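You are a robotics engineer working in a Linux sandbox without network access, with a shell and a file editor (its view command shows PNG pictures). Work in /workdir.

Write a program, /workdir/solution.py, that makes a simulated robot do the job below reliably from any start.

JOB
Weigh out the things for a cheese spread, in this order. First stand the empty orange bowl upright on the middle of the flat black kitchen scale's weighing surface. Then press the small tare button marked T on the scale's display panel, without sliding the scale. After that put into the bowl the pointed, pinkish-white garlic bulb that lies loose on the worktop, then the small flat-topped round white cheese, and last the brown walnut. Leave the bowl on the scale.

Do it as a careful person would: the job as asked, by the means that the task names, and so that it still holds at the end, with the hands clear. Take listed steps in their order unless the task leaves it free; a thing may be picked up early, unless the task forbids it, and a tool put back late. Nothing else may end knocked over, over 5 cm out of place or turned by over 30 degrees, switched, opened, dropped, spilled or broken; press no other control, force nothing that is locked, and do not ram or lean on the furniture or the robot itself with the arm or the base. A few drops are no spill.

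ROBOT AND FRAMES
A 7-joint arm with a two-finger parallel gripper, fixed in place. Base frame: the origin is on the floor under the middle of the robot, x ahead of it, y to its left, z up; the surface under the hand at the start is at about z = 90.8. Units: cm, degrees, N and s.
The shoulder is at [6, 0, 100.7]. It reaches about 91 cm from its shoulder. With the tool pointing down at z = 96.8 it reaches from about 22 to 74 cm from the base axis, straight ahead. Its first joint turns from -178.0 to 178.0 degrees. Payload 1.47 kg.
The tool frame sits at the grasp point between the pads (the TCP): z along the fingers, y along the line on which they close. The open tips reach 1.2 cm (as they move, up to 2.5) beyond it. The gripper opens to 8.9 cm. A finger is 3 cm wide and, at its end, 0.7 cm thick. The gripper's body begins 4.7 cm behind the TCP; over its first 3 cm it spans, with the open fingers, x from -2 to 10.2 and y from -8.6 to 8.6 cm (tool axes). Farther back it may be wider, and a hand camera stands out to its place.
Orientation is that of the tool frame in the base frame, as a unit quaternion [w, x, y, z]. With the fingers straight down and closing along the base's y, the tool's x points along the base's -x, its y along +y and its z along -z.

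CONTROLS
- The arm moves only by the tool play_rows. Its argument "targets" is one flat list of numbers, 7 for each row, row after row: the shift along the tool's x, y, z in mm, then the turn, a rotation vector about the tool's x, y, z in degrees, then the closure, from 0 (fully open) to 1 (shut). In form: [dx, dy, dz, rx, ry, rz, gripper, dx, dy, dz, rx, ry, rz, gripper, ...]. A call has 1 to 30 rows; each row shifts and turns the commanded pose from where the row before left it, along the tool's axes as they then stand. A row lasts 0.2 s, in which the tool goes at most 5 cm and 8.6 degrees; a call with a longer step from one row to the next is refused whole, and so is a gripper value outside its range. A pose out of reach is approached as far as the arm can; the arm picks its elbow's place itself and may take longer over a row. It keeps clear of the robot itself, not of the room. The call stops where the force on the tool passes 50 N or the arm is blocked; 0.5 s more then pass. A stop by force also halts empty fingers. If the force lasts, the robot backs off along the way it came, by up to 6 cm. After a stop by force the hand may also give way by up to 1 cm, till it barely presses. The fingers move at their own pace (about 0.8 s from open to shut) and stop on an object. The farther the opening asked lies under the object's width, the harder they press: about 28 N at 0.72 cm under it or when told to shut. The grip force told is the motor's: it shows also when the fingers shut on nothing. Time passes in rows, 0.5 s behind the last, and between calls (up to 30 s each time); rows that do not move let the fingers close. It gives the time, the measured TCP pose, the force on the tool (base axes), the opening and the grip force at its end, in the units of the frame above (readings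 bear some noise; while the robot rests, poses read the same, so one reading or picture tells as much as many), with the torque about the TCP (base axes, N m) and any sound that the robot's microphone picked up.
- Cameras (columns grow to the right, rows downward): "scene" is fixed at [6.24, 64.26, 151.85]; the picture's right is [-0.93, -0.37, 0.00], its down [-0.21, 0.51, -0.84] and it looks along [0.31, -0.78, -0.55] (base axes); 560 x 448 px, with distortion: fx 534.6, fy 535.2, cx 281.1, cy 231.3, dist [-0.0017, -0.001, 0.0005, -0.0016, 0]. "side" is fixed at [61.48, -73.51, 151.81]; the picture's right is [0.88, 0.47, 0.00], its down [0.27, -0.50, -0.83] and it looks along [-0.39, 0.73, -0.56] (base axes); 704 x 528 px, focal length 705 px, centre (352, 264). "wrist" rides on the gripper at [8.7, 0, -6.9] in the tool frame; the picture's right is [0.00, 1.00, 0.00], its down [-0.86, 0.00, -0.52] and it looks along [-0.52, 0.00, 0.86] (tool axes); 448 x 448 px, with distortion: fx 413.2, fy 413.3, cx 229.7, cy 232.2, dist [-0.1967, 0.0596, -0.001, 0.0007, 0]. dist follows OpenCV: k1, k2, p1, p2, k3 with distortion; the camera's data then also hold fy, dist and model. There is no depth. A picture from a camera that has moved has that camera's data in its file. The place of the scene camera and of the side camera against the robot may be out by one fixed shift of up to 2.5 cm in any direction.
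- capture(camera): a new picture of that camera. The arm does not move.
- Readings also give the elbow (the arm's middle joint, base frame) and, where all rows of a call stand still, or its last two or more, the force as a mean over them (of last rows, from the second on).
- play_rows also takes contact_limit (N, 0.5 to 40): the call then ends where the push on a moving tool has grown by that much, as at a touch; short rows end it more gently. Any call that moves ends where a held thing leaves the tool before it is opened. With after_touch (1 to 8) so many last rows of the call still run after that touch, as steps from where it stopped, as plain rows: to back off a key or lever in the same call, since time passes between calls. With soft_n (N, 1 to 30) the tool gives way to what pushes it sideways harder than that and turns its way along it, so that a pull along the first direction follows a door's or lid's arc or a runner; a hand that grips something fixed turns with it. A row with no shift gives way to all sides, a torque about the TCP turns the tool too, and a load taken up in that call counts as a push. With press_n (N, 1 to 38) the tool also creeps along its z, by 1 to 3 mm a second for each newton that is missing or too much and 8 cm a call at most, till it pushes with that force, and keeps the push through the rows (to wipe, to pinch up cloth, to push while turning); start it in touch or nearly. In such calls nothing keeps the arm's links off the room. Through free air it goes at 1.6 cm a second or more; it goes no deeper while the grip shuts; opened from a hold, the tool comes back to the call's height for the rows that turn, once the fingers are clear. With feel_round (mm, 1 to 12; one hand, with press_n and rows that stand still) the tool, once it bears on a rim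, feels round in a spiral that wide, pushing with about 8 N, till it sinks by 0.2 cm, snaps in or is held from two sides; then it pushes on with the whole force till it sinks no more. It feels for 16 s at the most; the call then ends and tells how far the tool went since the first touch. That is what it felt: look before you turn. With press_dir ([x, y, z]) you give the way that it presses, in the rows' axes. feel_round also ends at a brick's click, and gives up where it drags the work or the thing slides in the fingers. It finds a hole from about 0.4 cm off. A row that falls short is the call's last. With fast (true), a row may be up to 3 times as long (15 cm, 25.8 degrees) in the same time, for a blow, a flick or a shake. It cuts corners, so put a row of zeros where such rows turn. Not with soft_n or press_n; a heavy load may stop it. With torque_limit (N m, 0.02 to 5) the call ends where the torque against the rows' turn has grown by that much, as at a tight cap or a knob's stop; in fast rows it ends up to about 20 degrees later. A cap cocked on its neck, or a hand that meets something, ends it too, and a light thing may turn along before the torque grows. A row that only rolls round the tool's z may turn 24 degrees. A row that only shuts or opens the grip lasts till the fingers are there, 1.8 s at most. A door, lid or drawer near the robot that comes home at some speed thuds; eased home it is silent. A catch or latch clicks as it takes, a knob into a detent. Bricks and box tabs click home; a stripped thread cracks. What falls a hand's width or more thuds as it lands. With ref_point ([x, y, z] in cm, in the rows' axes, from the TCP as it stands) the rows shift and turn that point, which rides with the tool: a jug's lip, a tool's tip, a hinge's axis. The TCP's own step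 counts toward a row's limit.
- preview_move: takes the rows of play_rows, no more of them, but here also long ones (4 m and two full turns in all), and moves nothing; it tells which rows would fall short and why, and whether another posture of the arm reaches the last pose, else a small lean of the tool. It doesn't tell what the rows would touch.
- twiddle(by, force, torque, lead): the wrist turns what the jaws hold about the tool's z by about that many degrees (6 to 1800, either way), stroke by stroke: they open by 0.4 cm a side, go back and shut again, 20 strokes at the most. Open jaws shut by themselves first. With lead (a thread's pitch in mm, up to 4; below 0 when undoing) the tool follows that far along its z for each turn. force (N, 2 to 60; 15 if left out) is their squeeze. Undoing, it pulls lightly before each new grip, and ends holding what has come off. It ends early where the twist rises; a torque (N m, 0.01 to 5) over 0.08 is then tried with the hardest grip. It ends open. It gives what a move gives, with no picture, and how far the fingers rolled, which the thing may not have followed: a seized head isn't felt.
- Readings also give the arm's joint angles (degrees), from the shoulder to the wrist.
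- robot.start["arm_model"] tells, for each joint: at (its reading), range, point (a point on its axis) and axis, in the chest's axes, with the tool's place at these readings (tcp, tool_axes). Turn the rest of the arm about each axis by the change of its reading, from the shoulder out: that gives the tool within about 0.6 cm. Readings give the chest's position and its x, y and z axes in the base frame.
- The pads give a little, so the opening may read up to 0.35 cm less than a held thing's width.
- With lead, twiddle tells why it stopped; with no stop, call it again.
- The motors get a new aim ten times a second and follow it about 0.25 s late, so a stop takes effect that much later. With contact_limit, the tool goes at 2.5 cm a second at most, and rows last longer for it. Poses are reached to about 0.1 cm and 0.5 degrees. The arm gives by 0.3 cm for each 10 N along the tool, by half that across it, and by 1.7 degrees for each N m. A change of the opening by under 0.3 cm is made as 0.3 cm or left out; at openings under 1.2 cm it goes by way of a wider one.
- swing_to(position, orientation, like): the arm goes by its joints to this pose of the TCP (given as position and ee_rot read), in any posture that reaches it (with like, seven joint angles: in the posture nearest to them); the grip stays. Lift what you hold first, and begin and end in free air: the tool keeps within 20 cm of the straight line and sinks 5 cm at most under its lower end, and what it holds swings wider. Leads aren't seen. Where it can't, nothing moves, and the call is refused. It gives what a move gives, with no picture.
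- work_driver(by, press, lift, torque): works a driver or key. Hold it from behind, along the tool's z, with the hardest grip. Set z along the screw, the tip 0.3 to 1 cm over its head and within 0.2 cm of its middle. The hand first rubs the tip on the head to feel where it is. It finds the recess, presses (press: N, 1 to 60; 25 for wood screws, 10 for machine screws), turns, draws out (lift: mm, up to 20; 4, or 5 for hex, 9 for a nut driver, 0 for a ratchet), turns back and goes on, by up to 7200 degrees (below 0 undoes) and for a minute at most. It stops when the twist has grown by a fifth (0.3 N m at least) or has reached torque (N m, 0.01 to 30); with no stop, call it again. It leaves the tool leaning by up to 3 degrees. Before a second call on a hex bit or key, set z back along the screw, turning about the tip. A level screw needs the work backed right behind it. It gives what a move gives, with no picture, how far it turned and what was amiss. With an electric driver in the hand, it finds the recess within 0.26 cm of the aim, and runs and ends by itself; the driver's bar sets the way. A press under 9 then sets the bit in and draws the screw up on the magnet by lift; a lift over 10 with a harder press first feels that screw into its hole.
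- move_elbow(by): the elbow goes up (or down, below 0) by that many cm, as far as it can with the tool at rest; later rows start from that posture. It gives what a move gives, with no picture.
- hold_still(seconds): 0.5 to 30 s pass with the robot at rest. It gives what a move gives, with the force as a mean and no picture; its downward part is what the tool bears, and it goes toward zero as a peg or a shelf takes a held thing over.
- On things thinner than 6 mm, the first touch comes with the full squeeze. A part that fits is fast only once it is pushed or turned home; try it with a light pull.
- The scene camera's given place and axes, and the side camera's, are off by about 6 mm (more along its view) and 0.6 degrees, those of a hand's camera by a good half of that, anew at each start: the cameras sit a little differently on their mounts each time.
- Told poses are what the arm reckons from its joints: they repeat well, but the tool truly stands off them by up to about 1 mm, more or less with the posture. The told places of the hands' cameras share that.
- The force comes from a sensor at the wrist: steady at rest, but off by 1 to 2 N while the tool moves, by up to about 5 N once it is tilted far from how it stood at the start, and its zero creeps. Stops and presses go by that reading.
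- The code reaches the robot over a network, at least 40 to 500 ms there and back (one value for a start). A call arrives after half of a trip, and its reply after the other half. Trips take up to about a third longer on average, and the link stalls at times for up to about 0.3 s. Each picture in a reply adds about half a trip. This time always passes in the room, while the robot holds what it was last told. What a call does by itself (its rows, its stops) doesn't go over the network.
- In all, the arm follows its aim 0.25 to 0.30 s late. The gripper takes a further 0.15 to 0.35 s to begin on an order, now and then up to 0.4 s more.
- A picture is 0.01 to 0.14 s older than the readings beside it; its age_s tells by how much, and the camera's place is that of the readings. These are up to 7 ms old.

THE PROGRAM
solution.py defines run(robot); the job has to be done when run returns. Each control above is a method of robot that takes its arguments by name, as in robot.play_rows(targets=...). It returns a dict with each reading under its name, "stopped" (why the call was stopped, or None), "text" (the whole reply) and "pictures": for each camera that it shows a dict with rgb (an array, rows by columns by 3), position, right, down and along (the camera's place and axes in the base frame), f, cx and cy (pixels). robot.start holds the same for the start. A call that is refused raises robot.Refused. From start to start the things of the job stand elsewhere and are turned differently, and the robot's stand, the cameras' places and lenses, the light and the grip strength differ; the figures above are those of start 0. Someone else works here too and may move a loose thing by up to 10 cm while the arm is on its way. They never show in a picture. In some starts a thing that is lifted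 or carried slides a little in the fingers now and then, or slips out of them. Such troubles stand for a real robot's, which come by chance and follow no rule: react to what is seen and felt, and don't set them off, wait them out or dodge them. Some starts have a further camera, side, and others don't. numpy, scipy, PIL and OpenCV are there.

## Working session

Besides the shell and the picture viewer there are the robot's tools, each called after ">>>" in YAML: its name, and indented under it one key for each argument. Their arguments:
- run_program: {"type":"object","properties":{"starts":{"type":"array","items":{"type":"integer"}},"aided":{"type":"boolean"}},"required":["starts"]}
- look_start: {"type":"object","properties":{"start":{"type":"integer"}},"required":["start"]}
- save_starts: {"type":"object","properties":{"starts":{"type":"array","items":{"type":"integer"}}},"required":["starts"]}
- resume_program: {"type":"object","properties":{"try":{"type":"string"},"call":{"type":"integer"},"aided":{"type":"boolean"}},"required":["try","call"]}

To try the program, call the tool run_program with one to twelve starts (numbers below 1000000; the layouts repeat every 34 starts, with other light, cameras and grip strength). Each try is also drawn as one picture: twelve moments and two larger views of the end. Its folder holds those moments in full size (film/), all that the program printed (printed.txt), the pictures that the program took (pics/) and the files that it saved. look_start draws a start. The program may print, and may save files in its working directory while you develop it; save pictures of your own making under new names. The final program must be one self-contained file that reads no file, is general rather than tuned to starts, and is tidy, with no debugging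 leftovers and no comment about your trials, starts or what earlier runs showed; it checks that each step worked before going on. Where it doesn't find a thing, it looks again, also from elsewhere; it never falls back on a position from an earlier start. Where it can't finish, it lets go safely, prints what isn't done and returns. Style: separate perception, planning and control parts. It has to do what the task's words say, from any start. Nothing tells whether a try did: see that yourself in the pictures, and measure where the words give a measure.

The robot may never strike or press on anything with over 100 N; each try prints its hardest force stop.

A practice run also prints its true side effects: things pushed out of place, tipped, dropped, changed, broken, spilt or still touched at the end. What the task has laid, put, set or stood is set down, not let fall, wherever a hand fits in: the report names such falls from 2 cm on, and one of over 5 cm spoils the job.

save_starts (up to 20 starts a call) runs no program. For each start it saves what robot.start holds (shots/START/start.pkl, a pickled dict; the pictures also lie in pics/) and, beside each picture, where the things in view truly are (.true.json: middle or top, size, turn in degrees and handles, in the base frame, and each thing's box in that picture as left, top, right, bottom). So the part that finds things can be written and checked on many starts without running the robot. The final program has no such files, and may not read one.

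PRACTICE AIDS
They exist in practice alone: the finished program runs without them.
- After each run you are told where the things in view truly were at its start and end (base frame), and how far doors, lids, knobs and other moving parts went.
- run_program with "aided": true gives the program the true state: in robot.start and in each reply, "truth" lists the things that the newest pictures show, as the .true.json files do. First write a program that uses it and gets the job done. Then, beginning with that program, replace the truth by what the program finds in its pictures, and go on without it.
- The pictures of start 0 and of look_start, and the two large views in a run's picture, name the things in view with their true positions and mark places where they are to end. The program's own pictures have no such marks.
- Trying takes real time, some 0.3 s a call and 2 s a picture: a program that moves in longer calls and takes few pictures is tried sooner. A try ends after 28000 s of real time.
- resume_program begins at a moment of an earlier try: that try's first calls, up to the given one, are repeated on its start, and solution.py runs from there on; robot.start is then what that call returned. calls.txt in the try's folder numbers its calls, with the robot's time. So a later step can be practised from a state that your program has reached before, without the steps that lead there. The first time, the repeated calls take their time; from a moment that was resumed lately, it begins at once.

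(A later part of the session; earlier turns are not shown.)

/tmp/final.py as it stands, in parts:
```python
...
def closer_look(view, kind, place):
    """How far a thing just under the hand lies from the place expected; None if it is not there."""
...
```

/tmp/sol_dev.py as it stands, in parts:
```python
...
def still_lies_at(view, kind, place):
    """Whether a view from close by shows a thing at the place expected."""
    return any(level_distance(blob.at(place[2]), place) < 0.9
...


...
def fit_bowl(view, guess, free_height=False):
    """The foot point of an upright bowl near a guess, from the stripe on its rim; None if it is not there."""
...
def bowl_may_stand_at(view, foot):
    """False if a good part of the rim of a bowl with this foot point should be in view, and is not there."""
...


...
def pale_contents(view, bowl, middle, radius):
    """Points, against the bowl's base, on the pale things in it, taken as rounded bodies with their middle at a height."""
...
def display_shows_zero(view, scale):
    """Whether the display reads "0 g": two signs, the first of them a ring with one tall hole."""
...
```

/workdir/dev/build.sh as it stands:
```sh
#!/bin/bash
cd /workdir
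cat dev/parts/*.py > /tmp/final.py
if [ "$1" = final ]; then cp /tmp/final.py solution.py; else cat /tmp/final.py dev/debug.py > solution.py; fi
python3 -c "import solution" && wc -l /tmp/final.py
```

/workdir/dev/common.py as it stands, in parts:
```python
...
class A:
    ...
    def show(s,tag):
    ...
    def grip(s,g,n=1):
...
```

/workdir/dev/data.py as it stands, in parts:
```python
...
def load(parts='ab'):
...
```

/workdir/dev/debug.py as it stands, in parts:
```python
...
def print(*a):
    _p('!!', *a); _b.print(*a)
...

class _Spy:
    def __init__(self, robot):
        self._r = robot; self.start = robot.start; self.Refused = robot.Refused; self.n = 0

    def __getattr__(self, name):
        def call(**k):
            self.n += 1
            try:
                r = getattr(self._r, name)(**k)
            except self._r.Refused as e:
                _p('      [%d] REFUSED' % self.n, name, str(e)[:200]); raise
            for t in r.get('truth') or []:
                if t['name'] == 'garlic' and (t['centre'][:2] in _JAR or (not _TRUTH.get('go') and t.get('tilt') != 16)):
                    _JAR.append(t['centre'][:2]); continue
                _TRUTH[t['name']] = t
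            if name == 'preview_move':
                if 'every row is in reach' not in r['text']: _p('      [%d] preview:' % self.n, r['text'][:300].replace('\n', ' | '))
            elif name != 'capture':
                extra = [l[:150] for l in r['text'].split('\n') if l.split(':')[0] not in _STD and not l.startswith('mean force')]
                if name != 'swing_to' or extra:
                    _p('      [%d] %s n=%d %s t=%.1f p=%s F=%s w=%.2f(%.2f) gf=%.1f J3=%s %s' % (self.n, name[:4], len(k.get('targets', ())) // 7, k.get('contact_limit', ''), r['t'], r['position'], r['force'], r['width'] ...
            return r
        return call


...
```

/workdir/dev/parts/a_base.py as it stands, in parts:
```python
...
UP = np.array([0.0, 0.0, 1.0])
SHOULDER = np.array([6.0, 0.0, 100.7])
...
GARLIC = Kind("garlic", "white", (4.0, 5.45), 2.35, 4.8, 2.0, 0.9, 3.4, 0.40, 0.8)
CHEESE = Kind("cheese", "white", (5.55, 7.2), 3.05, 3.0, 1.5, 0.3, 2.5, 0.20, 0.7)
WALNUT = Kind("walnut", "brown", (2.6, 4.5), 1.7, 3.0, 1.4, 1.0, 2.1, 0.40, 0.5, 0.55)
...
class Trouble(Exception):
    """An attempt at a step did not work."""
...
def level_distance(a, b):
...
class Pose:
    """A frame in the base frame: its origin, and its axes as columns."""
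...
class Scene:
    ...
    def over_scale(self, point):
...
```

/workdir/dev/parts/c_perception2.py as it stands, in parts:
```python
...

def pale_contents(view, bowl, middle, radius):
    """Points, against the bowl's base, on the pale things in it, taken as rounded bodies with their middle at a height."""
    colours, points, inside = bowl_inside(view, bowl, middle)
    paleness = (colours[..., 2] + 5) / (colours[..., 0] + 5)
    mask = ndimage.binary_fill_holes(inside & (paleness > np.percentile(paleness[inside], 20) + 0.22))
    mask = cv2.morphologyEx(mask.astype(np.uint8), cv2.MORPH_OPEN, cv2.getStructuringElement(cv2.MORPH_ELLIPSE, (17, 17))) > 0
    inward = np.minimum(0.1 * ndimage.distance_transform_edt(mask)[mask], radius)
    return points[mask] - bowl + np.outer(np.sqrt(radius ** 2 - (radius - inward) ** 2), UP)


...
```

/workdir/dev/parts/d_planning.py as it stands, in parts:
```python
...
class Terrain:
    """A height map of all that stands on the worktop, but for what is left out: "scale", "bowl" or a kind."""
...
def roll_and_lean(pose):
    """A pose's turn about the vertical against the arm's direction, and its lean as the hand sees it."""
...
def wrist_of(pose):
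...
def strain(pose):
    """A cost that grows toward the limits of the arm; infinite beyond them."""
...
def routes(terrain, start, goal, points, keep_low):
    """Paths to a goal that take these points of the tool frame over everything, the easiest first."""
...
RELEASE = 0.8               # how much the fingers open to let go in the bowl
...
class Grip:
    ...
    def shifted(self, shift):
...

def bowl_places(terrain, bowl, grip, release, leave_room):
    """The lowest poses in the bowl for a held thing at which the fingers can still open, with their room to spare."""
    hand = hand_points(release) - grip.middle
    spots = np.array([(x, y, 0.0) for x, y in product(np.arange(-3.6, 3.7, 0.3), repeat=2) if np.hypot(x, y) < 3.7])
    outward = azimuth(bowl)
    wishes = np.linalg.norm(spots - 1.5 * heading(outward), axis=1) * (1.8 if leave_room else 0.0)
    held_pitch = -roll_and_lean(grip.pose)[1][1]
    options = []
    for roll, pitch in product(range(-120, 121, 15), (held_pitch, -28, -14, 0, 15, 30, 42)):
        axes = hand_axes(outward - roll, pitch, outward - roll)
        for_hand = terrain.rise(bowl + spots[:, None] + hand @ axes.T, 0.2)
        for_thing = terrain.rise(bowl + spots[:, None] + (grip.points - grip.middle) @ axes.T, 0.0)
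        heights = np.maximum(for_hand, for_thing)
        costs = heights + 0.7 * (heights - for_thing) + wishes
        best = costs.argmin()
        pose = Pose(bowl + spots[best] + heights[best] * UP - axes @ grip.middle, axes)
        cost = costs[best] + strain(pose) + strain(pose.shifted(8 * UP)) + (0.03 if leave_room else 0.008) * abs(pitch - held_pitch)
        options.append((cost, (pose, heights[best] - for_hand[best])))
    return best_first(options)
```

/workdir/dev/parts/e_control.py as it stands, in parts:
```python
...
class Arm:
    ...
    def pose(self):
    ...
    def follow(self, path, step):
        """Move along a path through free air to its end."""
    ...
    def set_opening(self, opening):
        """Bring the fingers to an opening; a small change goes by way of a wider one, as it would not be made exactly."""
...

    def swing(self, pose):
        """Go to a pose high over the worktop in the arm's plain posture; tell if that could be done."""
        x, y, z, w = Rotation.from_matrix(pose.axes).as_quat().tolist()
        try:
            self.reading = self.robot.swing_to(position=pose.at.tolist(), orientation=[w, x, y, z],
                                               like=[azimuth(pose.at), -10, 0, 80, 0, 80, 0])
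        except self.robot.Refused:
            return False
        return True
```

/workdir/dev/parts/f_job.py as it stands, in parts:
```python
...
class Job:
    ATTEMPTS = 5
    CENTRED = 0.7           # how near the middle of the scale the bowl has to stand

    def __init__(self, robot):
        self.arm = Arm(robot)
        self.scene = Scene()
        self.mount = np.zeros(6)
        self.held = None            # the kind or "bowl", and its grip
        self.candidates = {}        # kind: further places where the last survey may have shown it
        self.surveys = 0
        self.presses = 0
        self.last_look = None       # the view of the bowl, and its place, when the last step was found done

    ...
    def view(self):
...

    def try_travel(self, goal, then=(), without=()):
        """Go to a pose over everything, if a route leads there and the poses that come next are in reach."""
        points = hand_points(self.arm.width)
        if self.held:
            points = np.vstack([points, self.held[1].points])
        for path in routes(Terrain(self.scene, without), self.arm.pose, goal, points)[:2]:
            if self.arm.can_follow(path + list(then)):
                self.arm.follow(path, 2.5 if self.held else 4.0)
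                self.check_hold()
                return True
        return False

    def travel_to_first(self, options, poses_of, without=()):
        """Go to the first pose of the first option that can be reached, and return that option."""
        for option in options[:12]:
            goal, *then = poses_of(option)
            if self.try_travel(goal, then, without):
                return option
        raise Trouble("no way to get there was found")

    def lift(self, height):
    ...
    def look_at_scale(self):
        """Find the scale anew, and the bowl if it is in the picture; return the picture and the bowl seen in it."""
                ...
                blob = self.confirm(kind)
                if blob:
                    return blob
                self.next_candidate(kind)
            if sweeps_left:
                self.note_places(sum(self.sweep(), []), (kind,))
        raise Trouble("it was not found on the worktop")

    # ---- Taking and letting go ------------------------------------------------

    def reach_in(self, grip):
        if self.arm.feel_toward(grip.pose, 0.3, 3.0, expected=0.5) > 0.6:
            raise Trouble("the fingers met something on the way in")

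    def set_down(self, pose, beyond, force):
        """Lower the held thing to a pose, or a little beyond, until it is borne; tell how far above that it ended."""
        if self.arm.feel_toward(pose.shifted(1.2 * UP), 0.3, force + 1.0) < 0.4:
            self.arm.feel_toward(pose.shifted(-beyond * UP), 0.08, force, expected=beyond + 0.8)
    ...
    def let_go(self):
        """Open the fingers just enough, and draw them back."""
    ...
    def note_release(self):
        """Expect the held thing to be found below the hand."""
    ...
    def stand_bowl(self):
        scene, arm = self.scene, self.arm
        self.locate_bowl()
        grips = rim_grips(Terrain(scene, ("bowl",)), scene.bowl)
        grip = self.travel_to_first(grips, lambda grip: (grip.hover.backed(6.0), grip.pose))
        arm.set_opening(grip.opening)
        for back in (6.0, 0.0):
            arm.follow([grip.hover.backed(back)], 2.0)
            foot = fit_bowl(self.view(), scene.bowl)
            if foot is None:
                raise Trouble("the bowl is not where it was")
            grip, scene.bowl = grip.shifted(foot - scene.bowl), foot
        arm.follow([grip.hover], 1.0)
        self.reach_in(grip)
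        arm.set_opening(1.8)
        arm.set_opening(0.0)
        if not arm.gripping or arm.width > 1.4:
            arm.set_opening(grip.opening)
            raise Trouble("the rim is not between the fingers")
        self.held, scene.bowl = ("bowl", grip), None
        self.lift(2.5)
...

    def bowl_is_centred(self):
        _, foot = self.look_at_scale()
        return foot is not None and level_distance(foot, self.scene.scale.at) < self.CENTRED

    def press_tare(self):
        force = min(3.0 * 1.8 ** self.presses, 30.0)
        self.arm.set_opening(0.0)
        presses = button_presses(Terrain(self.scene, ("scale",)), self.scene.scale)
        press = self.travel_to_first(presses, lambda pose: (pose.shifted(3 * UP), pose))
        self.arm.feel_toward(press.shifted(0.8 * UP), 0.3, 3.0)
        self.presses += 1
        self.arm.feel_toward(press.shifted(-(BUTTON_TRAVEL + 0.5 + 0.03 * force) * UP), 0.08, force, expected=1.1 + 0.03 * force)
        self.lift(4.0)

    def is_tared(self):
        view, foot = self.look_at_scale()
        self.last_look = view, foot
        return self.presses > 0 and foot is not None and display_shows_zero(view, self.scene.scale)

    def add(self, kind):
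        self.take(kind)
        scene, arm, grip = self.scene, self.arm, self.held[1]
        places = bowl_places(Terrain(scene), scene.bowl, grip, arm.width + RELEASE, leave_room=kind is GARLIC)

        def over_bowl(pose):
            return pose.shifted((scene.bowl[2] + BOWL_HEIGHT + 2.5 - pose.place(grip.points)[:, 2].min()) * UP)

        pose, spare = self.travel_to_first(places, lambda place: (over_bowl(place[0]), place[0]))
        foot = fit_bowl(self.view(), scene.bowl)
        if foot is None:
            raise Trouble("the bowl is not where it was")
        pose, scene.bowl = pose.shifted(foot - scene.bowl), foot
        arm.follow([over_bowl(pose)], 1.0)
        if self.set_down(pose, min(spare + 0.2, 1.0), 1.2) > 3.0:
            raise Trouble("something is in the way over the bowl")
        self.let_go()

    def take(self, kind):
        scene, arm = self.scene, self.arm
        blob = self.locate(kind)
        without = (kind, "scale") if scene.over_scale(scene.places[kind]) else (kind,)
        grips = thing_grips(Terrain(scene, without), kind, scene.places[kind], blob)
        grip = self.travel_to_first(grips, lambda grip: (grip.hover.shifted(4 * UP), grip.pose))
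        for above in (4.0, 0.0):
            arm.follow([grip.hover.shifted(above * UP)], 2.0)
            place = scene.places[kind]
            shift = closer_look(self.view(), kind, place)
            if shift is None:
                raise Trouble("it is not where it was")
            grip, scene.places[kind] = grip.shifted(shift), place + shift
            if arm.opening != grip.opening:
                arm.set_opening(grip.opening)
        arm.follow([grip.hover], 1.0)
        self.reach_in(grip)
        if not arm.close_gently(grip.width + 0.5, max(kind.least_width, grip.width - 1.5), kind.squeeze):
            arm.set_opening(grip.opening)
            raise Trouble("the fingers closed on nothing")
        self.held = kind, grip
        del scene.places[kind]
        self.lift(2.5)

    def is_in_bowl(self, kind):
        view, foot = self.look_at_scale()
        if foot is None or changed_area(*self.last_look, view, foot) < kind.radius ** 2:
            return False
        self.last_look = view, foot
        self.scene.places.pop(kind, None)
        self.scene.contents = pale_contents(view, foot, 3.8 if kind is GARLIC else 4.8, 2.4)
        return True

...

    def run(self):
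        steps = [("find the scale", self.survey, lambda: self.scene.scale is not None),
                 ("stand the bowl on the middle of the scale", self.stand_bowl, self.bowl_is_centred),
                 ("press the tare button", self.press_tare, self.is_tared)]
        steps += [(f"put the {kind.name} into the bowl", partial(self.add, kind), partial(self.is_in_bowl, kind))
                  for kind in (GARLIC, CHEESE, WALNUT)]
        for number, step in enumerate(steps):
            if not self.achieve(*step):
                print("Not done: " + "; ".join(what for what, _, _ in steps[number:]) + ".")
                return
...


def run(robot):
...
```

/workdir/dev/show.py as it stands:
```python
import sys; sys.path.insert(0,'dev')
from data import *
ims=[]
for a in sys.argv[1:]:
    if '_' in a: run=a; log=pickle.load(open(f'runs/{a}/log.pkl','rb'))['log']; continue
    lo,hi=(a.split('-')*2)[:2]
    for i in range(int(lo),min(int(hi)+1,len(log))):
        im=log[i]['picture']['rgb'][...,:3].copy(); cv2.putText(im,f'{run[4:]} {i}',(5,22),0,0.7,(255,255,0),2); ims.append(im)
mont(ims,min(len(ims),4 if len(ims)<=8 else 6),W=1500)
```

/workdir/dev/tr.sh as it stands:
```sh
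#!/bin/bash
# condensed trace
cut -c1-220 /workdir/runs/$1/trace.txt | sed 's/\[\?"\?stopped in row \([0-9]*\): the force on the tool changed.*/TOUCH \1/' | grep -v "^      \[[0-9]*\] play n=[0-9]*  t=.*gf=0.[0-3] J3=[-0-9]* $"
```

```bash
cd /workdir && cat > dev/ed.py <<'E'
def sub(f,a,b,n=1):
    p='/workdir/dev/'+(f if f=='debug.py' else 'parts/'+f); s=open(p).read(); assert s.count(a)==n,(f,a,s.count(a)); open(p,'w').write(s.replace(a,b))
E
python3 - <<'E'
import sys; sys.path.insert(0,'dev')
from ed import sub
sub('d_planning.py','def bowl_places(terrain, bowl, grip, release, leave_room):\n    """The lowest poses in the bowl for a held thing at which the fingers can still open, with their room to spare."""',
'''def bowl_places(terrain, bowl, kind, grip, release):
    """The lowest poses in the bowl for a held thing at which the fingers can still open.

    The garlic goes in upright and to one side; the cheese goes in aslant, so that it settles beside the garlic.
    """''')
sub('d_planning.py','(1.8 if leave_room else 0.0)','(1.8 if kind is GARLIC else 0.0)')
sub('d_planning.py','''        cost = costs[best] + strain(pose) + strain(pose.shifted(8 * UP)) + (0.03 if leave_room else 0.008) * abs(pitch - held_pitch)
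        options.append((cost, (pose, heights[best] - for_hand[best])))
''','''        slant_cost = slant_weight * abs(abs(pitch - held_pitch) - slant)
        options.append((costs[best] + strain(pose) + strain(pose.shifted(8 * UP)) + slant_cost, pose))
''')
sub('d_planning.py','''    held_pitch = -roll_and_lean(grip.pose)[1][1]
''','''    held_pitch = -roll_and_lean(grip.pose)[1][1]
    slant, slant_weight = {GARLIC: (0, 0.03), CHEESE: (33, 0.05), WALNUT: (0, 0.005)}[kind]
''')
sub('e_control.py','''    def swing(self, pose):''','''    def raise_elbow(self):
        self.reading = self.robot.move_elbow(by=15)

    def swing(self, pose):''')
f='f_job.py'
sub(f,'''    ATTEMPTS = 5
    CENTRED = 0.7           # how near the middle of the scale the bowl has to stand
''','''    ATTEMPTS = 6
    CENTRED = 0.7           # how near the middle of the scale the bowl has to be stood
    SHIFTED = 1.5           # how far off it may get later before it is stood there anew
''')
sub(f,'''        self.surveys = 0
''','''        self.missed = {}            # kind or "bowl": where a look from close by last failed to show it
        self.surveys = 0
''')
sub(f,'''    def try_travel(self, goal, then=(), without=()):''','''    def try_travel(self, goal, then=()):''')
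sub(f,'routes(Terrain(self.scene, without), self.arm.pose, goal, points)[:2]','routes(Terrain(self.scene), self.arm.pose, goal, points, keep_low=bool(self.held))[:2]')
sub(f,'def travel_to_first(self, options, poses_of, without=()):','def travel_to_first(self, options, poses_of):')
sub(f,'self.try_travel(goal, then, without)','self.try_travel(goal, then)')
sub(f,'''    # ---- Taking and letting go ------------------------------------------------
''','''    def expect(self, thing, place, seen):
        """Break off if a look from close by misses a thing, unless it has been found there again since a like miss."""
        if not seen and (thing not in self.missed or level_distance(self.missed[thing], place) > 0.5):
            self.missed[thing] = place
            raise Trouble(f"the {getattr(thing, 'name', thing)} does not seem to be where it was")

    # ---- Taking and letting go ------------------------------------------------
''')
sub(f,'''            if foot is None:
                raise Trouble("the bowl is not where it was")
            grip, scene.bowl = grip.shifted(foot - scene.bowl), foot
''','''            self.expect("bowl", scene.bowl, foot is not None)
            if foot is not None:
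                grip, scene.bowl = grip.shifted(foot - scene.bowl), foot
''')
sub(f,'''        _, foot = self.look_at_scale()
        return foot is not None and level_distance''','''        self.last_look = _, foot = self.look_at_scale()
        return foot is not None and level_distance''')
sub(f,'force = min(3.0 * 1.8 ** self.presses, 30.0)','force = min(4.5 * 1.7 ** self.presses, 35.0)')
sub(f,'''        places = bowl_places(Terrain(scene), scene.bowl, grip, arm.width + RELEASE, leave_room=kind is GARLIC)
''','''        places = bowl_places(Terrain(scene), scene.bowl, kind, grip, arm.width + RELEASE)
''')
sub(f,'''        pose, spare = self.travel_to_first(places, lambda place: (over_bowl(place[0]), place[0]))
        foot = fit_bowl(self.view(), scene.bowl)
        if foot is None:
            raise Trouble("the bowl is not where it was")
        pose, scene.bowl = pose.shifted(foot - scene.bowl), foot
        arm.follow([over_bowl(pose)], 1.0)
        if self.set_down(pose, min(spare + 0.2, 1.0), 1.2) > 3.0:
            raise Trouble("something is in the way over the bowl")
        self.let_go()
''','''        pose = self.travel_to_first(places, lambda pose: (over_bowl(pose), pose))
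        self.expect("bowl", scene.bowl, bowl_may_stand_at(self.view(), scene.bowl))
        above = self.set_down(pose, 1.5, 1.2)
        if above > 3.0:
            raise Trouble("something is in the way over the bowl")
        if above < -0.3:        # the fingers may be against the wall: give them room to open
            self.lift(0.3)
        self.note_release()
        self.let_go()
''')
sub(f,'''        for above in (4.0, 0.0):
            arm.follow([grip.hover.shifted(above * UP)], 2.0)
            place = scene.places[kind]
            shift = closer_look(self.view(), kind, place)
            if shift is None:
                raise Trouble("it is not where it was")
            grip, scene.places[kind] = grip.shifted(shift), place + shift
            if arm.opening != grip.opening:
                arm.set_opening(grip.opening)
        arm.follow([grip.hover], 1.0)
        self.reach_in(grip)
''','''        arm.raise_elbow()
        self.expect(kind, scene.places[kind], still_lies_at(self.view(), kind, scene.places[kind]))
        arm.follow([grip.hover], 1.5)
        arm.set_opening(grip.opening)
        self.expect(kind, scene.places[kind], still_lies_at(self.view(), kind, scene.places[kind]))
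        self.reach_in(grip)
''')
sub(f,'3.8 if kind is GARLIC else 4.8','3.8 if kind is GARLIC else 4.3')
sub(f,'''    def run(self):
        steps = [("find the scale", self.survey, lambda: self.scene.scale is not None),
                 ("stand the bowl on the middle of the scale", self.stand_bowl, self.bowl_is_centred),
                 ("press the tare button", self.press_tare, self.is_tared)]
        steps += [(f"put the {kind.name} into the bowl", partial(self.add, kind), partial(self.is_in_bowl, kind))
                  for kind in (GARLIC, CHEESE, WALNUT)]
''','''    def run(self):
        steps = [("find the scale", self.survey, lambda: self.scene.scale is not None),
                 ("stand the bowl on the middle of the scale", self.stand_bowl, partial(self.is_centred, self.CENTRED)),
                 ("press the tare button", self.press_tare, self.is_tared),
                 *((f"put the {kind.name} into the bowl", partial(self.add, kind), partial(self.is_in_bowl, kind))
                   for kind in (GARLIC, CHEESE, WALNUT)),
                 ("leave the bowl on the scale", self.keep_centred, partial(self.is_centred, self.SHIFTED))]
''')
sub(f,'''    def bowl_is_centred(self):
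        self.last_look = _, foot = self.look_at_scale()
        return foot is not None and level_distance(foot, self.scene.scale.at) < self.CENTRED

    def press_tare(self):
''','''    def is_centred(self, within):
        _, foot = self.look_at_scale()
        return foot is not None and level_distance(foot, self.scene.scale.at) < within

    def keep_centred(self):
        """Stand the bowl anew if it was last seen off the middle of the scale."""
        if self.scene.bowl is None or level_distance(self.scene.bowl, self.scene.scale.at) > self.SHIFTED:
            self.stand_bowl()
            self.note_contents(*self.look_at_scale())

    def note_contents(self, view, foot):
        if foot is None:
            raise Trouble("the bowl was not seen on the scale")
        self.last_look = view, foot
        self.scene.contents = pale_contents(view, foot, 4.0, 2.4)

    def press_tare(self):
        self.keep_centred()
''')
sub(f,'''        view, foot = self.look_at_scale()
        self.last_look = view, foot
        return self.presses > 0 and foot is not None and display_shows_zero(view, self.scene.scale)

    def add(self, kind):
''','''        view, foot = self.look_at_scale()
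        self.note_contents(view, foot)
        return self.presses > 0 and self.scene.over_scale(foot) and display_shows_zero(view, self.scene.scale)

    def add(self, kind):
        self.keep_centred()
''')
sub(f,'''        self.last_look = view, foot
        self.scene.places.pop(kind, None)
        self.scene.contents = pale_contents(view, foot, 3.8 if kind is GARLIC else 4.3, 2.4)
''','''        self.note_contents(view, foot)
        self.scene.places.pop(kind, None)
''')
sub('debug.py','bowl_is_centred','is_centred')
sub('debug.py','closer_look','still_lies_at bowl_may_stand_at')
sub('debug.py',"round(r['joint angles'][2]), extra or ''))","_swivel(r), extra or ''))")
sub('debug.py','''class _Spy:''','''def _swivel(r):
    w, x, y, z = r["ee_rot"]
    a = wrist_of(Pose(np.array(r["position"], float), Rotation.from_quat([x, y, z, w]).as_matrix())) - SHOULDER
    a /= np.linalg.norm(a); s = np.cross(UP, a); s /= np.linalg.norm(s); e = np.array(r['elbow']) - SHOULDER
    return round(np.degrees(np.arctan2(e @ s, e @ np.cross(a, s))))


class _Spy:''')
E
dev/build.sh
```

```text
1449 /tmp/final.py
```

>>> run_program:
  starts: [19,31,4,5]
  aided: true

```text
start 19: the program ran to its end; ended at 318 s after 225 calls; force stops 0; side effects: none; picture: runs/013_start19/film.png
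truly, at the start (base frame, cm): cereal bowl middle [58.6, 22.8, 95.0], turned 107.0 degrees; kitchen scale pan top [38.5, 37.1, 93.3], turned -51.0 degrees; kitchen scale tare button middle [33.8, 26.3, 93.4], slid to -0.0 (shut 0.0, open 0.2); garlic middle [53.6, -1.8, 93.8], turned -168.0 degrees; goat cheese middle [66.0, -1.3, 93.0], turned -1.0 degrees; walnut middle [79.0, -4.2, 92.6], turned 128.0 degrees; kitchen scale middle [37.1, 36.0, 92.4], turned -51.0 degrees
truly, at the end (base frame, cm): cereal bowl middle [38.4, 37.2, 96.8], turned 108.0 degrees; kitchen scale pan top [38.5, 37.1, 93.3], turned -51.0 degrees; kitchen scale tare button middle [33.8, 26.3, 93.4], slid to -0.0 (shut 0.0, open 0.2); garlic middle [39.6, 38.3, 97.1], turned -89.0 degrees; goat cheese middle [36.7, 36.2, 98.0], turned 29.0 degrees; walnut middle [41.2, 34.9, 97.6], turned 48.0 degrees; kitchen scale middle [37.1, 36.0, 92.4], turned -51.0 degrees; garlic jar lid middle [61.9, 51.5, 107.1], turned -141.0 degrees; garlic jar middle [61.9, 51.5, 98.5], turned -141.0 degrees; garlic middle [59.5, 54.0, 94.1], turned 66.0 degrees
truly, parts that move: kitchen scale tare button slides from 0 (shut) to 2 (open) mm: -0 at the start, -0 to 0.9 on the way, -0 at the end; air fryer timer dial turns from 0 (shut) to 270 (open) degrees: 0 at the start, 0 to 0 on the way, 0 at the end; air fryer drawer slides from 0 (shut) to 210 (open) mm: 0 at the start, 0 to 0 on the way, 0 at the end
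To stand the bowl on the middle of the scale: the bowl does not seem to be where it was.
Done: the bowl stands on the tared scale with the garlic, the cheese and the walnut in it.
END t 318.4 worktop 91.54 scale [38.36 37.08 93.34] bowl [38.2  37.27 93.34] cpu 30

start 31: the program ran to its end; ended at 335 s after 225 calls; force stops 0; side effects: walnut was let fall 3 cm into its place; picture: runs/013_start31/film.png
truly, at the start (base frame, cm): cereal bowl middle [42.4, 22.4, 93.9], turned 18.0 degrees; kitchen scale pan top [33.0, 46.7, 92.2], turned -43.0 degrees; kitchen scale tare button middle [29.9, 35.3, 92.3], slid to -0.0 (shut 0.0, open 0.2); garlic middle [75.0, 1.8, 92.7], turned 157.0 degrees; goat cheese middle [81.5, 9.9, 91.9], turned -8.0 degrees; walnut middle [59.2, 24.8, 91.5], turned 92.0 degrees; kitchen scale middle [31.7, 45.4, 91.3], turned -43.0 degrees; garlic jar lid middle [56.4, 62.0, 106.0], turned -133.0 degrees
truly, at the end (base frame, cm): cereal bowl middle [32.8, 46.7, 95.7], turned 33.0 degrees; kitchen scale pan top [33.0, 46.7, 92.2], turned -43.0 degrees; kitchen scale tare button middle [29.9, 35.3, 92.3], slid to -0.0 (shut 0.0, open 0.2); garlic middle [33.3, 48.1, 96.1], turned -151.0 degrees; goat cheese middle [32.1, 44.8, 97.0], turned -9.0 degrees; walnut middle [30.2, 49.2, 96.3], turned -135.0 degrees; kitchen scale middle [31.7, 45.4, 91.3], turned -43.0 degrees; garlic jar lid middle [56.4, 62.0, 106.0], turned -133.0 degrees; garlic jar middle [56.4, 62.0, 97.4], turned -133.0 degrees; garlic middle [53.7, 64.2, 93.0], turned 74.0 degrees
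truly, parts that move: kitchen scale tare button slides from 0 (shut) to 2 (open) mm: -0 at the start, -0 to 1.4 on the way, -0 at the end; air fryer drawer slides from 0 (shut) to 210 (open) mm: 0 at the start, 0 to 0 on the way, 0 at the end
To put the cheese into the bowl: the cheese does not seem to be where it was.
Done: the bowl stands on the tared scale with the garlic, the cheese and the walnut in it.
END t 334.9 worktop 90.37 scale [32.98 46.55 92.17] bowl [32.76 46.7  92.17] cpu 32

start 4: the program ran to its end; ended at 356 s after 242 calls; force stops 0; side effects: none; picture: runs/013_start4/film.png
truly, at the start (base frame, cm): cereal bowl middle [39.4, 35.2, 94.7], turned 82.0 degrees; kitchen scale pan top [20.4, 47.0, 93.0], turned -41.0 degrees; kitchen scale tare button middle [17.8, 35.6, 93.1], slid to -0.0 (shut 0.0, open 0.2); garlic middle [60.5, -4.0, 93.5], turned 112.0 degrees; goat cheese middle [70.0, 7.6, 92.7], turned -117.0 degrees; walnut middle [40.4, 10.3, 92.4], turned -84.0 degrees; herb tin middle [63.8, 23.9, 93.5], turned -131.0 degrees
truly, at the end (base frame, cm): cereal bowl middle [20.3, 47.1, 96.5], turned 98.0 degrees; kitchen scale pan top [20.4, 47.0, 93.0], turned -41.0 degrees; kitchen scale tare button middle [17.8, 35.6, 93.1], slid to -0.0 (shut 0.0, open 0.2); garlic middle [20.6, 48.4, 96.8], turned 121.0 degrees; goat cheese middle [20.4, 45.0, 97.8], turned 4.0 degrees; walnut middle [17.2, 48.1, 97.3], turned -68.0 degrees; kitchen scale middle [19.3, 45.7, 92.1], turned -41.0 degrees; garlic jar lid middle [47.1, 60.0, 106.8], turned -131.0 degrees; garlic jar middle [47.1, 60.0, 98.2], turned -131.0 degrees; garlic middle [44.3, 62.0, 93.8], turned 76.0 degrees
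truly, parts that move: kitchen scale tare button slides from 0 (shut) to 2 (open) mm: -0 at the start, -0 to 1.3 on the way, -0 at the end; air fryer timer dial turns from 0 (shut) to 270 (open) degrees: 0 at the start, 0 to 0 on the way, 0 at the end; air fryer drawer slides from 0 (shut) to 210 (open) mm: 0 at the start, 0 to 0 on the way, 0 at the end; air fryer heat dial turns from 0 (shut) to 240 (open) degrees: 0 at the start, 0 to 0 on the way, 0 at the end
To put the cheese into the bowl: a move did not reach its end (stopped in row 15: the held thing left the tool; the commanded pose is now the measured one).
Done: the bowl stands on the tared scale with the garlic, the cheese and the walnut in it.
END t 355.8 worktop 91.29 scale [20.33 46.91 93.09] bowl [20.09 47.03 93.09] cpu 34

start 5: the program ran to its end; ended at 324 s after 217 calls; force stops 0; side effects: none; picture: runs/013_start5/film.png
truly, at the start (base frame, cm): cereal bowl middle [49.6, 37.3, 93.7], turned -154.0 degrees; kitchen scale pan top [31.5, 45.6, 92.0], turned -48.0 degrees; kitchen scale tare button middle [27.5, 34.5, 92.1], slid to -0.0 (shut 0.0, open 0.2); garlic middle [55.0, 9.4, 92.5], turned 57.0 degrees; goat cheese middle [64.0, -4.5, 91.7], turned 66.0 degrees; walnut middle [65.5, 21.9, 91.4], turned -98.0 degrees
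truly, at the end (base frame, cm): cereal bowl middle [31.4, 45.5, 95.5], turned -137.0 degrees; kitchen scale pan top [31.5, 45.6, 92.0], turned -48.0 degrees; kitchen scale tare button middle [27.5, 34.5, 92.1], slid to -0.0 (shut 0.0, open 0.2); garlic middle [31.3, 46.9, 95.8], turned 97.0 degrees; goat cheese middle [30.9, 43.7, 96.6], turned 151.0 degrees; walnut middle [34.8, 47.1, 96.2], turned -75.0 degrees; kitchen scale middle [30.2, 44.4, 91.1], turned -48.0 degrees; garlic jar lid middle [60.1, 54.5, 105.8], turned -138.0 degrees; wooden spoon middle [43.0, 75.4, 106.6], turned -139.0 degrees; garlic jar middle [60.1, 54.5, 97.2], turned -138.0 degrees; garlic middle [57.6, 56.9, 92.8], turned 69.0 degrees
truly, parts that move: kitchen scale tare button slides from 0 (shut) to 2 (open) mm: -0 at the start, -0 to 0.8 on the way, -0 at the end
Done: the bowl stands on the tared scale with the garlic, the cheese and the walnut in it.
END t 323.5 worktop 90.23 scale [31.51 45.58 92.03] bowl [31.31 45.5  92.03] cpu 31
```

```bash
cd /workdir && for r in 013_start31 013_start19 013_start4 013_start5; do echo == $r; sed -n '/>> add walnut/,$p' runs/$r/trace.txt | grep -A9 "travel_to_first Pose" | cut -c1-170; done; dev/tr.sh 013_start4 | sed -n '/>> add cheese/,/>> add walnut/p' | cut -c1-190 | head -40; grep " move " runs/013_*/trace.txt | cut -c1-250
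```

```text
== 013_start31
   = travel_to_first Pose([ 29.23  48.34 100.24] roll -86 lean [ 0. 28.  0.])
      pic 52 cereal [32.8, 46.8, 95.7]/0 garlic [33.3, 48.1, 96.1]/6 goat c [32.1, 44.8, 97.0]/54 walnut [29.6, 48.3, 102.7]/36
   = bowl_may_stand_at True
      [212] play n=11 2.2 t=318.4 p=[29.25, 48.3, 101.37] F=[-0.1, 0.2, -0.2] w=2.89(2.56) gf=8.1 J3=-21 
      [213] play n=30 1.2 t=320.1 p=[29.25, 48.34, 101.08] F=[0.0, 0.0, 0.7] w=2.89(2.56) gf=8.4 J3=-21 ["stopped in row 5: the force on the tool changed by as much as wa
      [214] play n=30 1.2 t=321.6 p=[29.21, 48.36, 101.0] F=[0.1, 0.6, 0.0] w=2.89(2.56) gf=7.7 J3=-21 ["stopped in row 4: the force on the tool changed by as much as was
   = set_down 0.76
>> let_go
      [215] play n=2  t=323.1 p=[29.22, 48.36, 101.0] F=[-0.2, 0.2, -0.1] w=3.72(3.69) gf=0.1 J3=-21 
      [216] play n=5  t=324.7 p=[29.19, 48.34, 102.21] F=[0.2, 0.4, 0.0] w=3.72(3.69) gf=0.1 J3=-21 
== 013_start19
   = travel_to_first Pose([ 40.24  35.77 101.3 ] roll 72 lean [ -0. -42.   0.])
      pic 51 cereal [38.4, 37.2, 96.8]/0 garlic [39.6, 38.2, 97.1]/16 goat c [36.8, 36.2, 98.0]/53 walnut [41.2, 35.3, 104.3]/51
   = bowl_may_stand_at True
      [213] play n=13 2.2 t=303.2 p=[40.16, 35.9, 102.55] F=[-0.5, -0.1, -0.4] w=3.83(3.43) gf=8.0 J3=-1 
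      [214] play n=30 1.2 t=306.3 p=[40.23, 35.85, 101.79] F=[-0.5, -0.2, -0.6] w=3.83(3.43) gf=8.0 J3=-2 ["stopped in row 12: the force on the tool changed by as much as
   = set_down 0.49
>> let_go
      [215] play n=2  t=307.7 p=[40.23, 35.85, 101.8] F=[-0.4, -0.1, -0.5] w=4.64(4.63) gf=0.1 J3=-2 
      [216] play n=5  t=309.4 p=[40.25, 35.83, 103.06] F=[-0.5, -0.2, -0.6] w=4.64(4.63) gf=0.1 J3=-1 
      [217] play n=2  t=310.8 p=[40.25, 35.84, 103.06] F=[-0.6, -0.1, -0.6] w=5.24(5.23) gf=0.0 J3=-1 
== 013_start4
   = travel_to_first Pose([ 17.13  49.28 101.01] roll -71 lean [ 0. 28.  0.])
      pic 52 cereal [20.2, 47.1, 96.5]/0 garlic [20.5, 48.4, 96.8]/17 goat c [20.4, 45.0, 97.9]/52 walnut [17.3, 49.0, 103.5]/62
   = bowl_may_stand_at True
      [229] play n=12 2.2 t=337.1 p=[17.07, 49.27, 102.23] F=[1.0, -0.4, -1.2] w=2.89(2.59) gf=8.9 J3=-19 
      [230] play n=30 1.2 t=342.1 p=[17.01, 49.29, 100.67] F=[1.2, -0.4, -0.9] w=2.89(2.59) gf=7.9 J3=-19 ["stopped in row 22: the force on the tool changed by as much as
   = set_down -0.34
      [231] play n=1  t=342.9 p=[17.01, 49.3, 101.01] F=[0.9, -0.4, -1.3] w=2.89(2.59) gf=8.4 J3=-18 
>> let_go
      [232] play n=2  t=344.6 p=[17.01, 49.3, 101.02] F=[1.2, -0.2, -1.2] w=3.71(3.69) gf=0.1 J3=-18 
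      [233] play n=5  t=346.3 p=[17.05, 49.31, 102.16] F=[0.8, -0.5, -1.0] w=3.71(3.69) gf=0.1 J3=-18 
== 013_start5
   = travel_to_first Pose([33.36 46.95 99.89] roll 29 lean [ -0. -42.   0.])
      pic 48 cereal [31.4, 45.5, 95.5]/0 garlic [31.5, 46.9, 95.8]/14 goat c [30.9, 43.7, 96.6]/57 walnut [34.4, 47.5, 102.2]/36
   = bowl_may_stand_at True
      [204] play n=12 2.2 t=306.1 p=[33.38, 46.93, 101.17] F=[-0.2, 0.1, -0.2] w=3.36(3.12) gf=8.5 J3=3 
      [205] play n=30 1.2 t=311.4 p=[33.5, 46.94, 99.46] F=[0.3, -0.1, -0.1] w=3.33(3.12) gf=8.2 J3=2 ["stopped in row 24: the force on the tool changed by as much as was
   = set_down -0.43
      [206] play n=1  t=312.2 p=[33.37, 46.99, 99.83] F=[0.2, -0.1, -0.5] w=3.33(3.12) gf=7.7 J3=2 
>> let_go
      [207] play n=2  t=313.7 p=[33.38, 46.98, 99.82] F=[0.2, -0.1, -0.4] w=4.16(4.13) gf=0.0 J3=2 
      [208] play n=5  t=315.3 p=[33.42, 46.94, 101.06] F=[0.0, -0.1, -0.3] w=4.16(4.13) gf=0.1 J3=3 
>> add cheese
>> take cheese
>> locate cheese
      pic 37 cereal [20.2, 47.1, 96.5]/0 garlic [20.5, 48.3, 96.8]/16 goat c [70.0, 7.6, 92.7]/0 walnut [40.4, 10.3, 92.4]/46
      pic 38 cereal [20.2, 47.1, 96.5]/0 garlic [20.5, 48.3, 96.8]/16 goat c [70.0, 7.6, 92.7]/0 walnut [40.4, 10.3, 92.4]/46
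   = triangulate ([69.94  7.72 92.5 ], 0.01)
   = locate Blob
   = travel_to_first Grip(Pose([69.86  7.7  94.32] roll -8 lean [ -0. -12.   0.]) w 6.08)
      [141] move n=0  t=201.4 p=[69.91, 7.66, 101.64] F=[-0.2, -0.1, -0.7] w=8.84(0.00) gf=0.1 J3=2 ['out of reach, approached as far as the arm can: row 1']
      pic 39 cereal [20.2, 47.1, 96.5]/0 garlic [20.5, 48.3, 96.8]/16 goat c [70.0, 7.6, 92.7]/0 walnut [40.4, 10.3, 92.4]/46
   = still_lies_at True
      pic 40 cereal [20.2, 47.1, 96.5]/0 garlic [20.5, 48.3, 96.8]/16 goat c [70.0, 7.6, 92.7]/0 walnut [40.4, 10.3, 92.4]/46
   = still_lies_at True
      [146] play n=12 3.0 t=207.2 p=[69.86, 7.7, 94.17] F=[0.0, -0.1, -0.5] w=8.43(8.48) gf=0.1 J3=3 
      [155] play n=2  t=218.9 p=[69.83, 7.69, 94.24] F=[0.0, -0.1, -0.7] w=5.88(5.70) gf=4.9 J3=3 
      [156] play n=3  t=220.1 p=[69.87, 7.67, 96.78] F=[0.0, -0.4, -1.6] w=5.88(5.70) gf=4.2 J3=3 
      [158] play n=28  t=226.6 p=[44.66, 26.16, 98.27] F=[0.3, -0.4, -0.6] w=5.64(5.70) gf=0.1 J3=2 ['stopped in row 15: the held thing left the tool; the commanded pose is now the measured 
!! To put the cheese into the bowl: a move did not reach its end (stopped in row 15: the held thing left the tool; the commanded pose is now the measured one).
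>> recover
>> let_go
>> is_in_bowl cheese
>> look_at_scale
      pic 41 cereal [20.2, 47.1, 96.5]/0 garlic [20.5, 48.3, 96.8]/16 goat c [53.7, 24.6, 92.7]/0 walnut [40.4, 10.3, 92.4]/46
   = see_bowl [20.08 47.03 93.09]
   = look_at_scale (View, [20.08 47.03 93.09])
   = changed_area 0.00
   = is_in_bowl False
>> add cheese
>> take cheese
>> locate cheese
      pic 42 cereal [20.2, 47.1, 96.5]/0 garlic [20.5, 48.3, 96.8]/16 goat c [53.7, 24.6, 92.7]/0 walnut [40.4, 10.3, 92.4]/46
      pic 43 cereal [20.2, 47.1, 96.5]/0 garlic [20.5, 48.3, 96.8]/16 goat c [53.7, 24.6, 92.7]/0 walnut [40.4, 10.3, 92.4]/46
   = triangulate ([53.62 24.6  92.68], 0.01)
   = locate Blob
   = travel_to_first Grip(Pose([53.62 24.6  94.04] roll 42 lean [0. 0. 0.]) w 6.11)
      [175] move n=0  t=248.0 p=[53.62, 24.48, 101.43] F=[-0.3, -0.3, -0.8] w=8.84(0.00) gf=0.0 J3=-7 ['out of reach, approached as far as the arm can: row 1']
      pic 44 cereal [20.2, 47.1, 96.5]/0 garlic [20.5, 48.3, 96.8]/16 goat c [53.7, 24.6, 92.7]/0 walnut [40.4, 10.3, 92.4]/46
   = still_lies_at True
      pic 45 cereal [20.2, 47.1, 96.5]/0 garlic [20.5, 48.3, 96.8]/16 goat c [53.7, 24.6, 92.7]/0 walnut [40.4, 10.3, 92.4]/46
   = still_lies_at True
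runs/013_start19/trace.txt:      [122] move n=0  t=157.6 p=[53.43, -1.85, 103.63] F=[-0.1, -0.2, 0.2] w=8.87(0.00) gf=0.1 J3=0 ['out of reach, approached as far as the arm can: row 1']
runs/013_start19/trace.txt:      [157] move n=0  t=214.4 p=[66.05, -1.39, 101.64] F=[-0.1, 0.0, 0.3] w=8.87(0.00) gf=0.0 J3=-1 ['out of reach, approached as far as the arm can: row 1']
runs/013_start19/trace.txt:      [198] move n=0  t=277.8 p=[78.36, -4.46, 102.3] F=[-1.2, -0.5, -0.9] w=8.87(0.00) gf=0.1 J3=2 ['out of reach, approached as far as the arm can: row 1']
runs/013_start31/trace.txt:      [106] move n=0  t=145.8 p=[74.67, 1.91, 102.84] F=[0.2, 0.3, 0.4] w=8.89(0.00) gf=0.0 J3=1 ['out of reach, approached as far as the arm can: row 1']
runs/013_start31/trace.txt:      [140] move n=0  t=204.7 p=[81.23, 9.68, 100.9] F=[0.5, 0.2, -0.1] w=8.89(0.00) gf=0.0 J3=-7 ['out of reach, approached as far as the arm can: row 1']
runs/013_start31/trace.txt:      [155] move n=0  t=227.4 p=[72.43, 11.15, 100.83] F=[0.0, 0.4, 0.1] w=8.89(0.00) gf=0.0 J3=-6 ['out of reach, approached as far as the arm can: row 1']
runs/013_start31/trace.txt:      [197] move n=0  t=293.0 p=[58.86, 24.25, 100.82] F=[-0.3, 0.5, 0.3] w=8.85(0.00) gf=0.0 J3=-15 ['out of reach, approached as far as the arm can: row 1']
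runs/013_start4/trace.txt:      [106] move n=0  t=138.9 p=[60.28, -3.82, 103.44] F=[-0.4, -0.2, -0.2] w=8.87(0.00) gf=0.1 J3=3 ['out of reach, approached as far as the arm can: row 1']
runs/013_start4/trace.txt:      [141] move n=0  t=201.4 p=[69.91, 7.66, 101.64] F=[-0.2, -0.1, -0.7] w=8.84(0.00) gf=0.1 J3=2 ['out of reach, approached as far as the arm can: row 1']
runs/013_start4/trace.txt:!! To put the cheese into the bowl: a move did not reach its end (stopped in row 15: the held thing left the tool; the commanded pose is now the measured one).
runs/013_start4/trace.txt:      [175] move n=0  t=248.0 p=[53.62, 24.48, 101.43] F=[-0.3, -0.3, -0.8] w=8.84(0.00) gf=0.0 J3=-7 ['out of reach, approached as far as the arm can: row 1']
runs/013_start4/trace.txt:      [215] move n=0  t=313.2 p=[40.43, 9.81, 101.73] F=[0.0, -0.3, -0.5] w=8.87(0.00) gf=0.1 J3=1 ['out of reach, approached as far as the arm can: row 1']
runs/013_start5/trace.txt:      [106] move n=0  t=146.2 p=[55.06, 9.57, 102.37] F=[-0.6, 0.5, 0.4] w=8.90(0.00) gf=0.1 J3=-1 ['out of reach, approached as far as the arm can: row 1']
runs/013_start5/trace.txt:      [141] move n=0  t=202.3 p=[64.17, -4.47, 100.14] F=[-0.2, 0.3, 0.2] w=8.90(0.00) gf=0.0 J3=-1 ['out of reach, approached as far as the arm can: row 1']
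runs/013_start5/trace.txt:      [184] move n=0  t=273.2 p=[65.68, 21.84, 100.86] F=[-0.2, 0.0, 0.2] w=8.90(0.00) gf=0.2 J3=-5 ['out of reach, approached as far as the arm can: row 1']
```

```bash
cd /workdir && python3 - <<'E'
import pickle,subprocess
a=[]
for r in '013_start31 013_start19 013_start4 013_start5'.split():
    n=len(pickle.load(open(f'runs/{r}/log.pkl','rb'))['log']); a+=[r,f'{n-3}-{n-2}']
subprocess.run(['python3','dev/show.py']+a)
E
```

```text
(no output)
```

View /workdir/dev/m1.png

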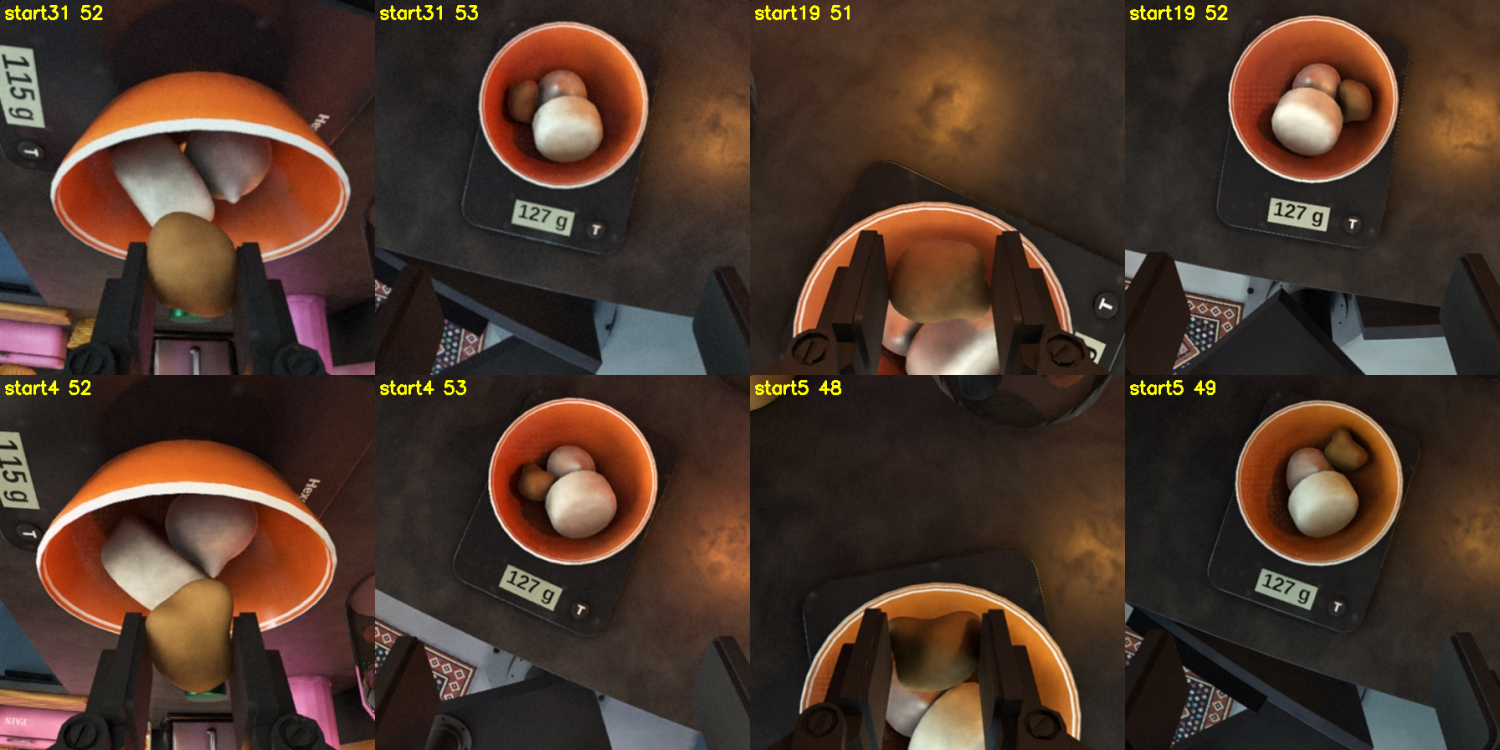

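```bash
cd /workdir && python3 - <<'E'
import sys; sys.path.insert(0,'dev')
from ed import sub
sub('c_perception2.py','''def pale_contents(view, bowl, middle, radius):
    """Points, against the bowl's base, on the pale things in it, taken as rounded bodies with their middle at a height."""
''','''def pale_contents(view, bowl, middle=4.0, radius=2.3):
    """Points, against the bowl's base, on the pale things in it, taken as rounded bodies with their middle at a height."""
''')
sub('f_job.py','pale_contents(view, foot, 4.0, 2.4)','pale_contents(view, foot)')
sub('f_job.py','''        self.scene.places.pop(kind, None)
        return True
''','''        released = self.scene.places.pop(kind, foot) - foot
        if kind is CHEESE:      # it leans on the garlic, with its edge raised
            self.scene.contents[np.linalg.norm((self.scene.contents - released)[:, :2], axis=1) < 4.0, 2] += 1.6
        return True
''')
E
dev/build.sh
cat > dev/stat.py <<'E'
import sys,glob,re
for d in sorted(glob.glob(f'runs/{sys.argv[1]}_*')):
    L=open(d+'/trace.txt').read().split('\n'); cur=''; gf={}; sd=[]; mf=0; click=False; sw=0; n={}
    for l in L:
        if l.startswith('>> add'): cur=l.split()[2]
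        if l.startswith('>> stand_bowl'): cur='bowl'
        if l.startswith('>> press_tare'): cur='tare'
        if l.startswith('>> '): n[l.split()[1]]=n.get(l.split()[1],0)+1
        m=re.search(r'F=\[(.*?)\].*gf=([\d.]+) J3=(-?\d+)',l)
        if m:
            gf[cur]=max(gf.get(cur,0),float(m[2])); mf=max(mf,sum(float(x)**2 for x in m[1].split(','))**.5); sw=max(sw,abs(int(m[3])))
        if 'click' in l and cur=='tare': click=True
        if '= set_down' in l: sd.append(cur[0]+l.split()[-1])
    print(d[5:],'gf',*[gf.get(k) for k in ('garlic','cheese','walnut')],'| down',*sd,'| F %.1f'%mf,'swivel',sw,'click' if click else 'NOCLICK','sweeps',n.get('sweep'),'prev',sum('preview' in l for l in L),'ref',sum('REFUSED' in l for l in L))
E
python3 dev/stat.py 013
```

```text
1451 /tmp/final.py
013_start19 gf 10.4 5.4 8.7 | down b-0.06 g-0.72 c-1.48 w0.49 | F 3.8 swivel 19 click sweeps 1 prev 0 ref 0
013_start31 gf 10.0 4.8 10.0 | down b0.06 g-0.18 c-1.43 w0.76 | F 2.5 swivel 30 click sweeps 1 prev 0 ref 0
013_start4 gf 10.2 4.9 8.9 | down b-0.04 g-0.58 c-1.04 w-0.34 | F 3.4 swivel 30 click sweeps 1 prev 0 ref 0
013_start5 gf 13.5 24.9 10.2 | down b0.17 g-0.58 c-0.72 w-0.43 | F 4.7 swivel 20 click sweeps 1 prev 0 ref 0
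```

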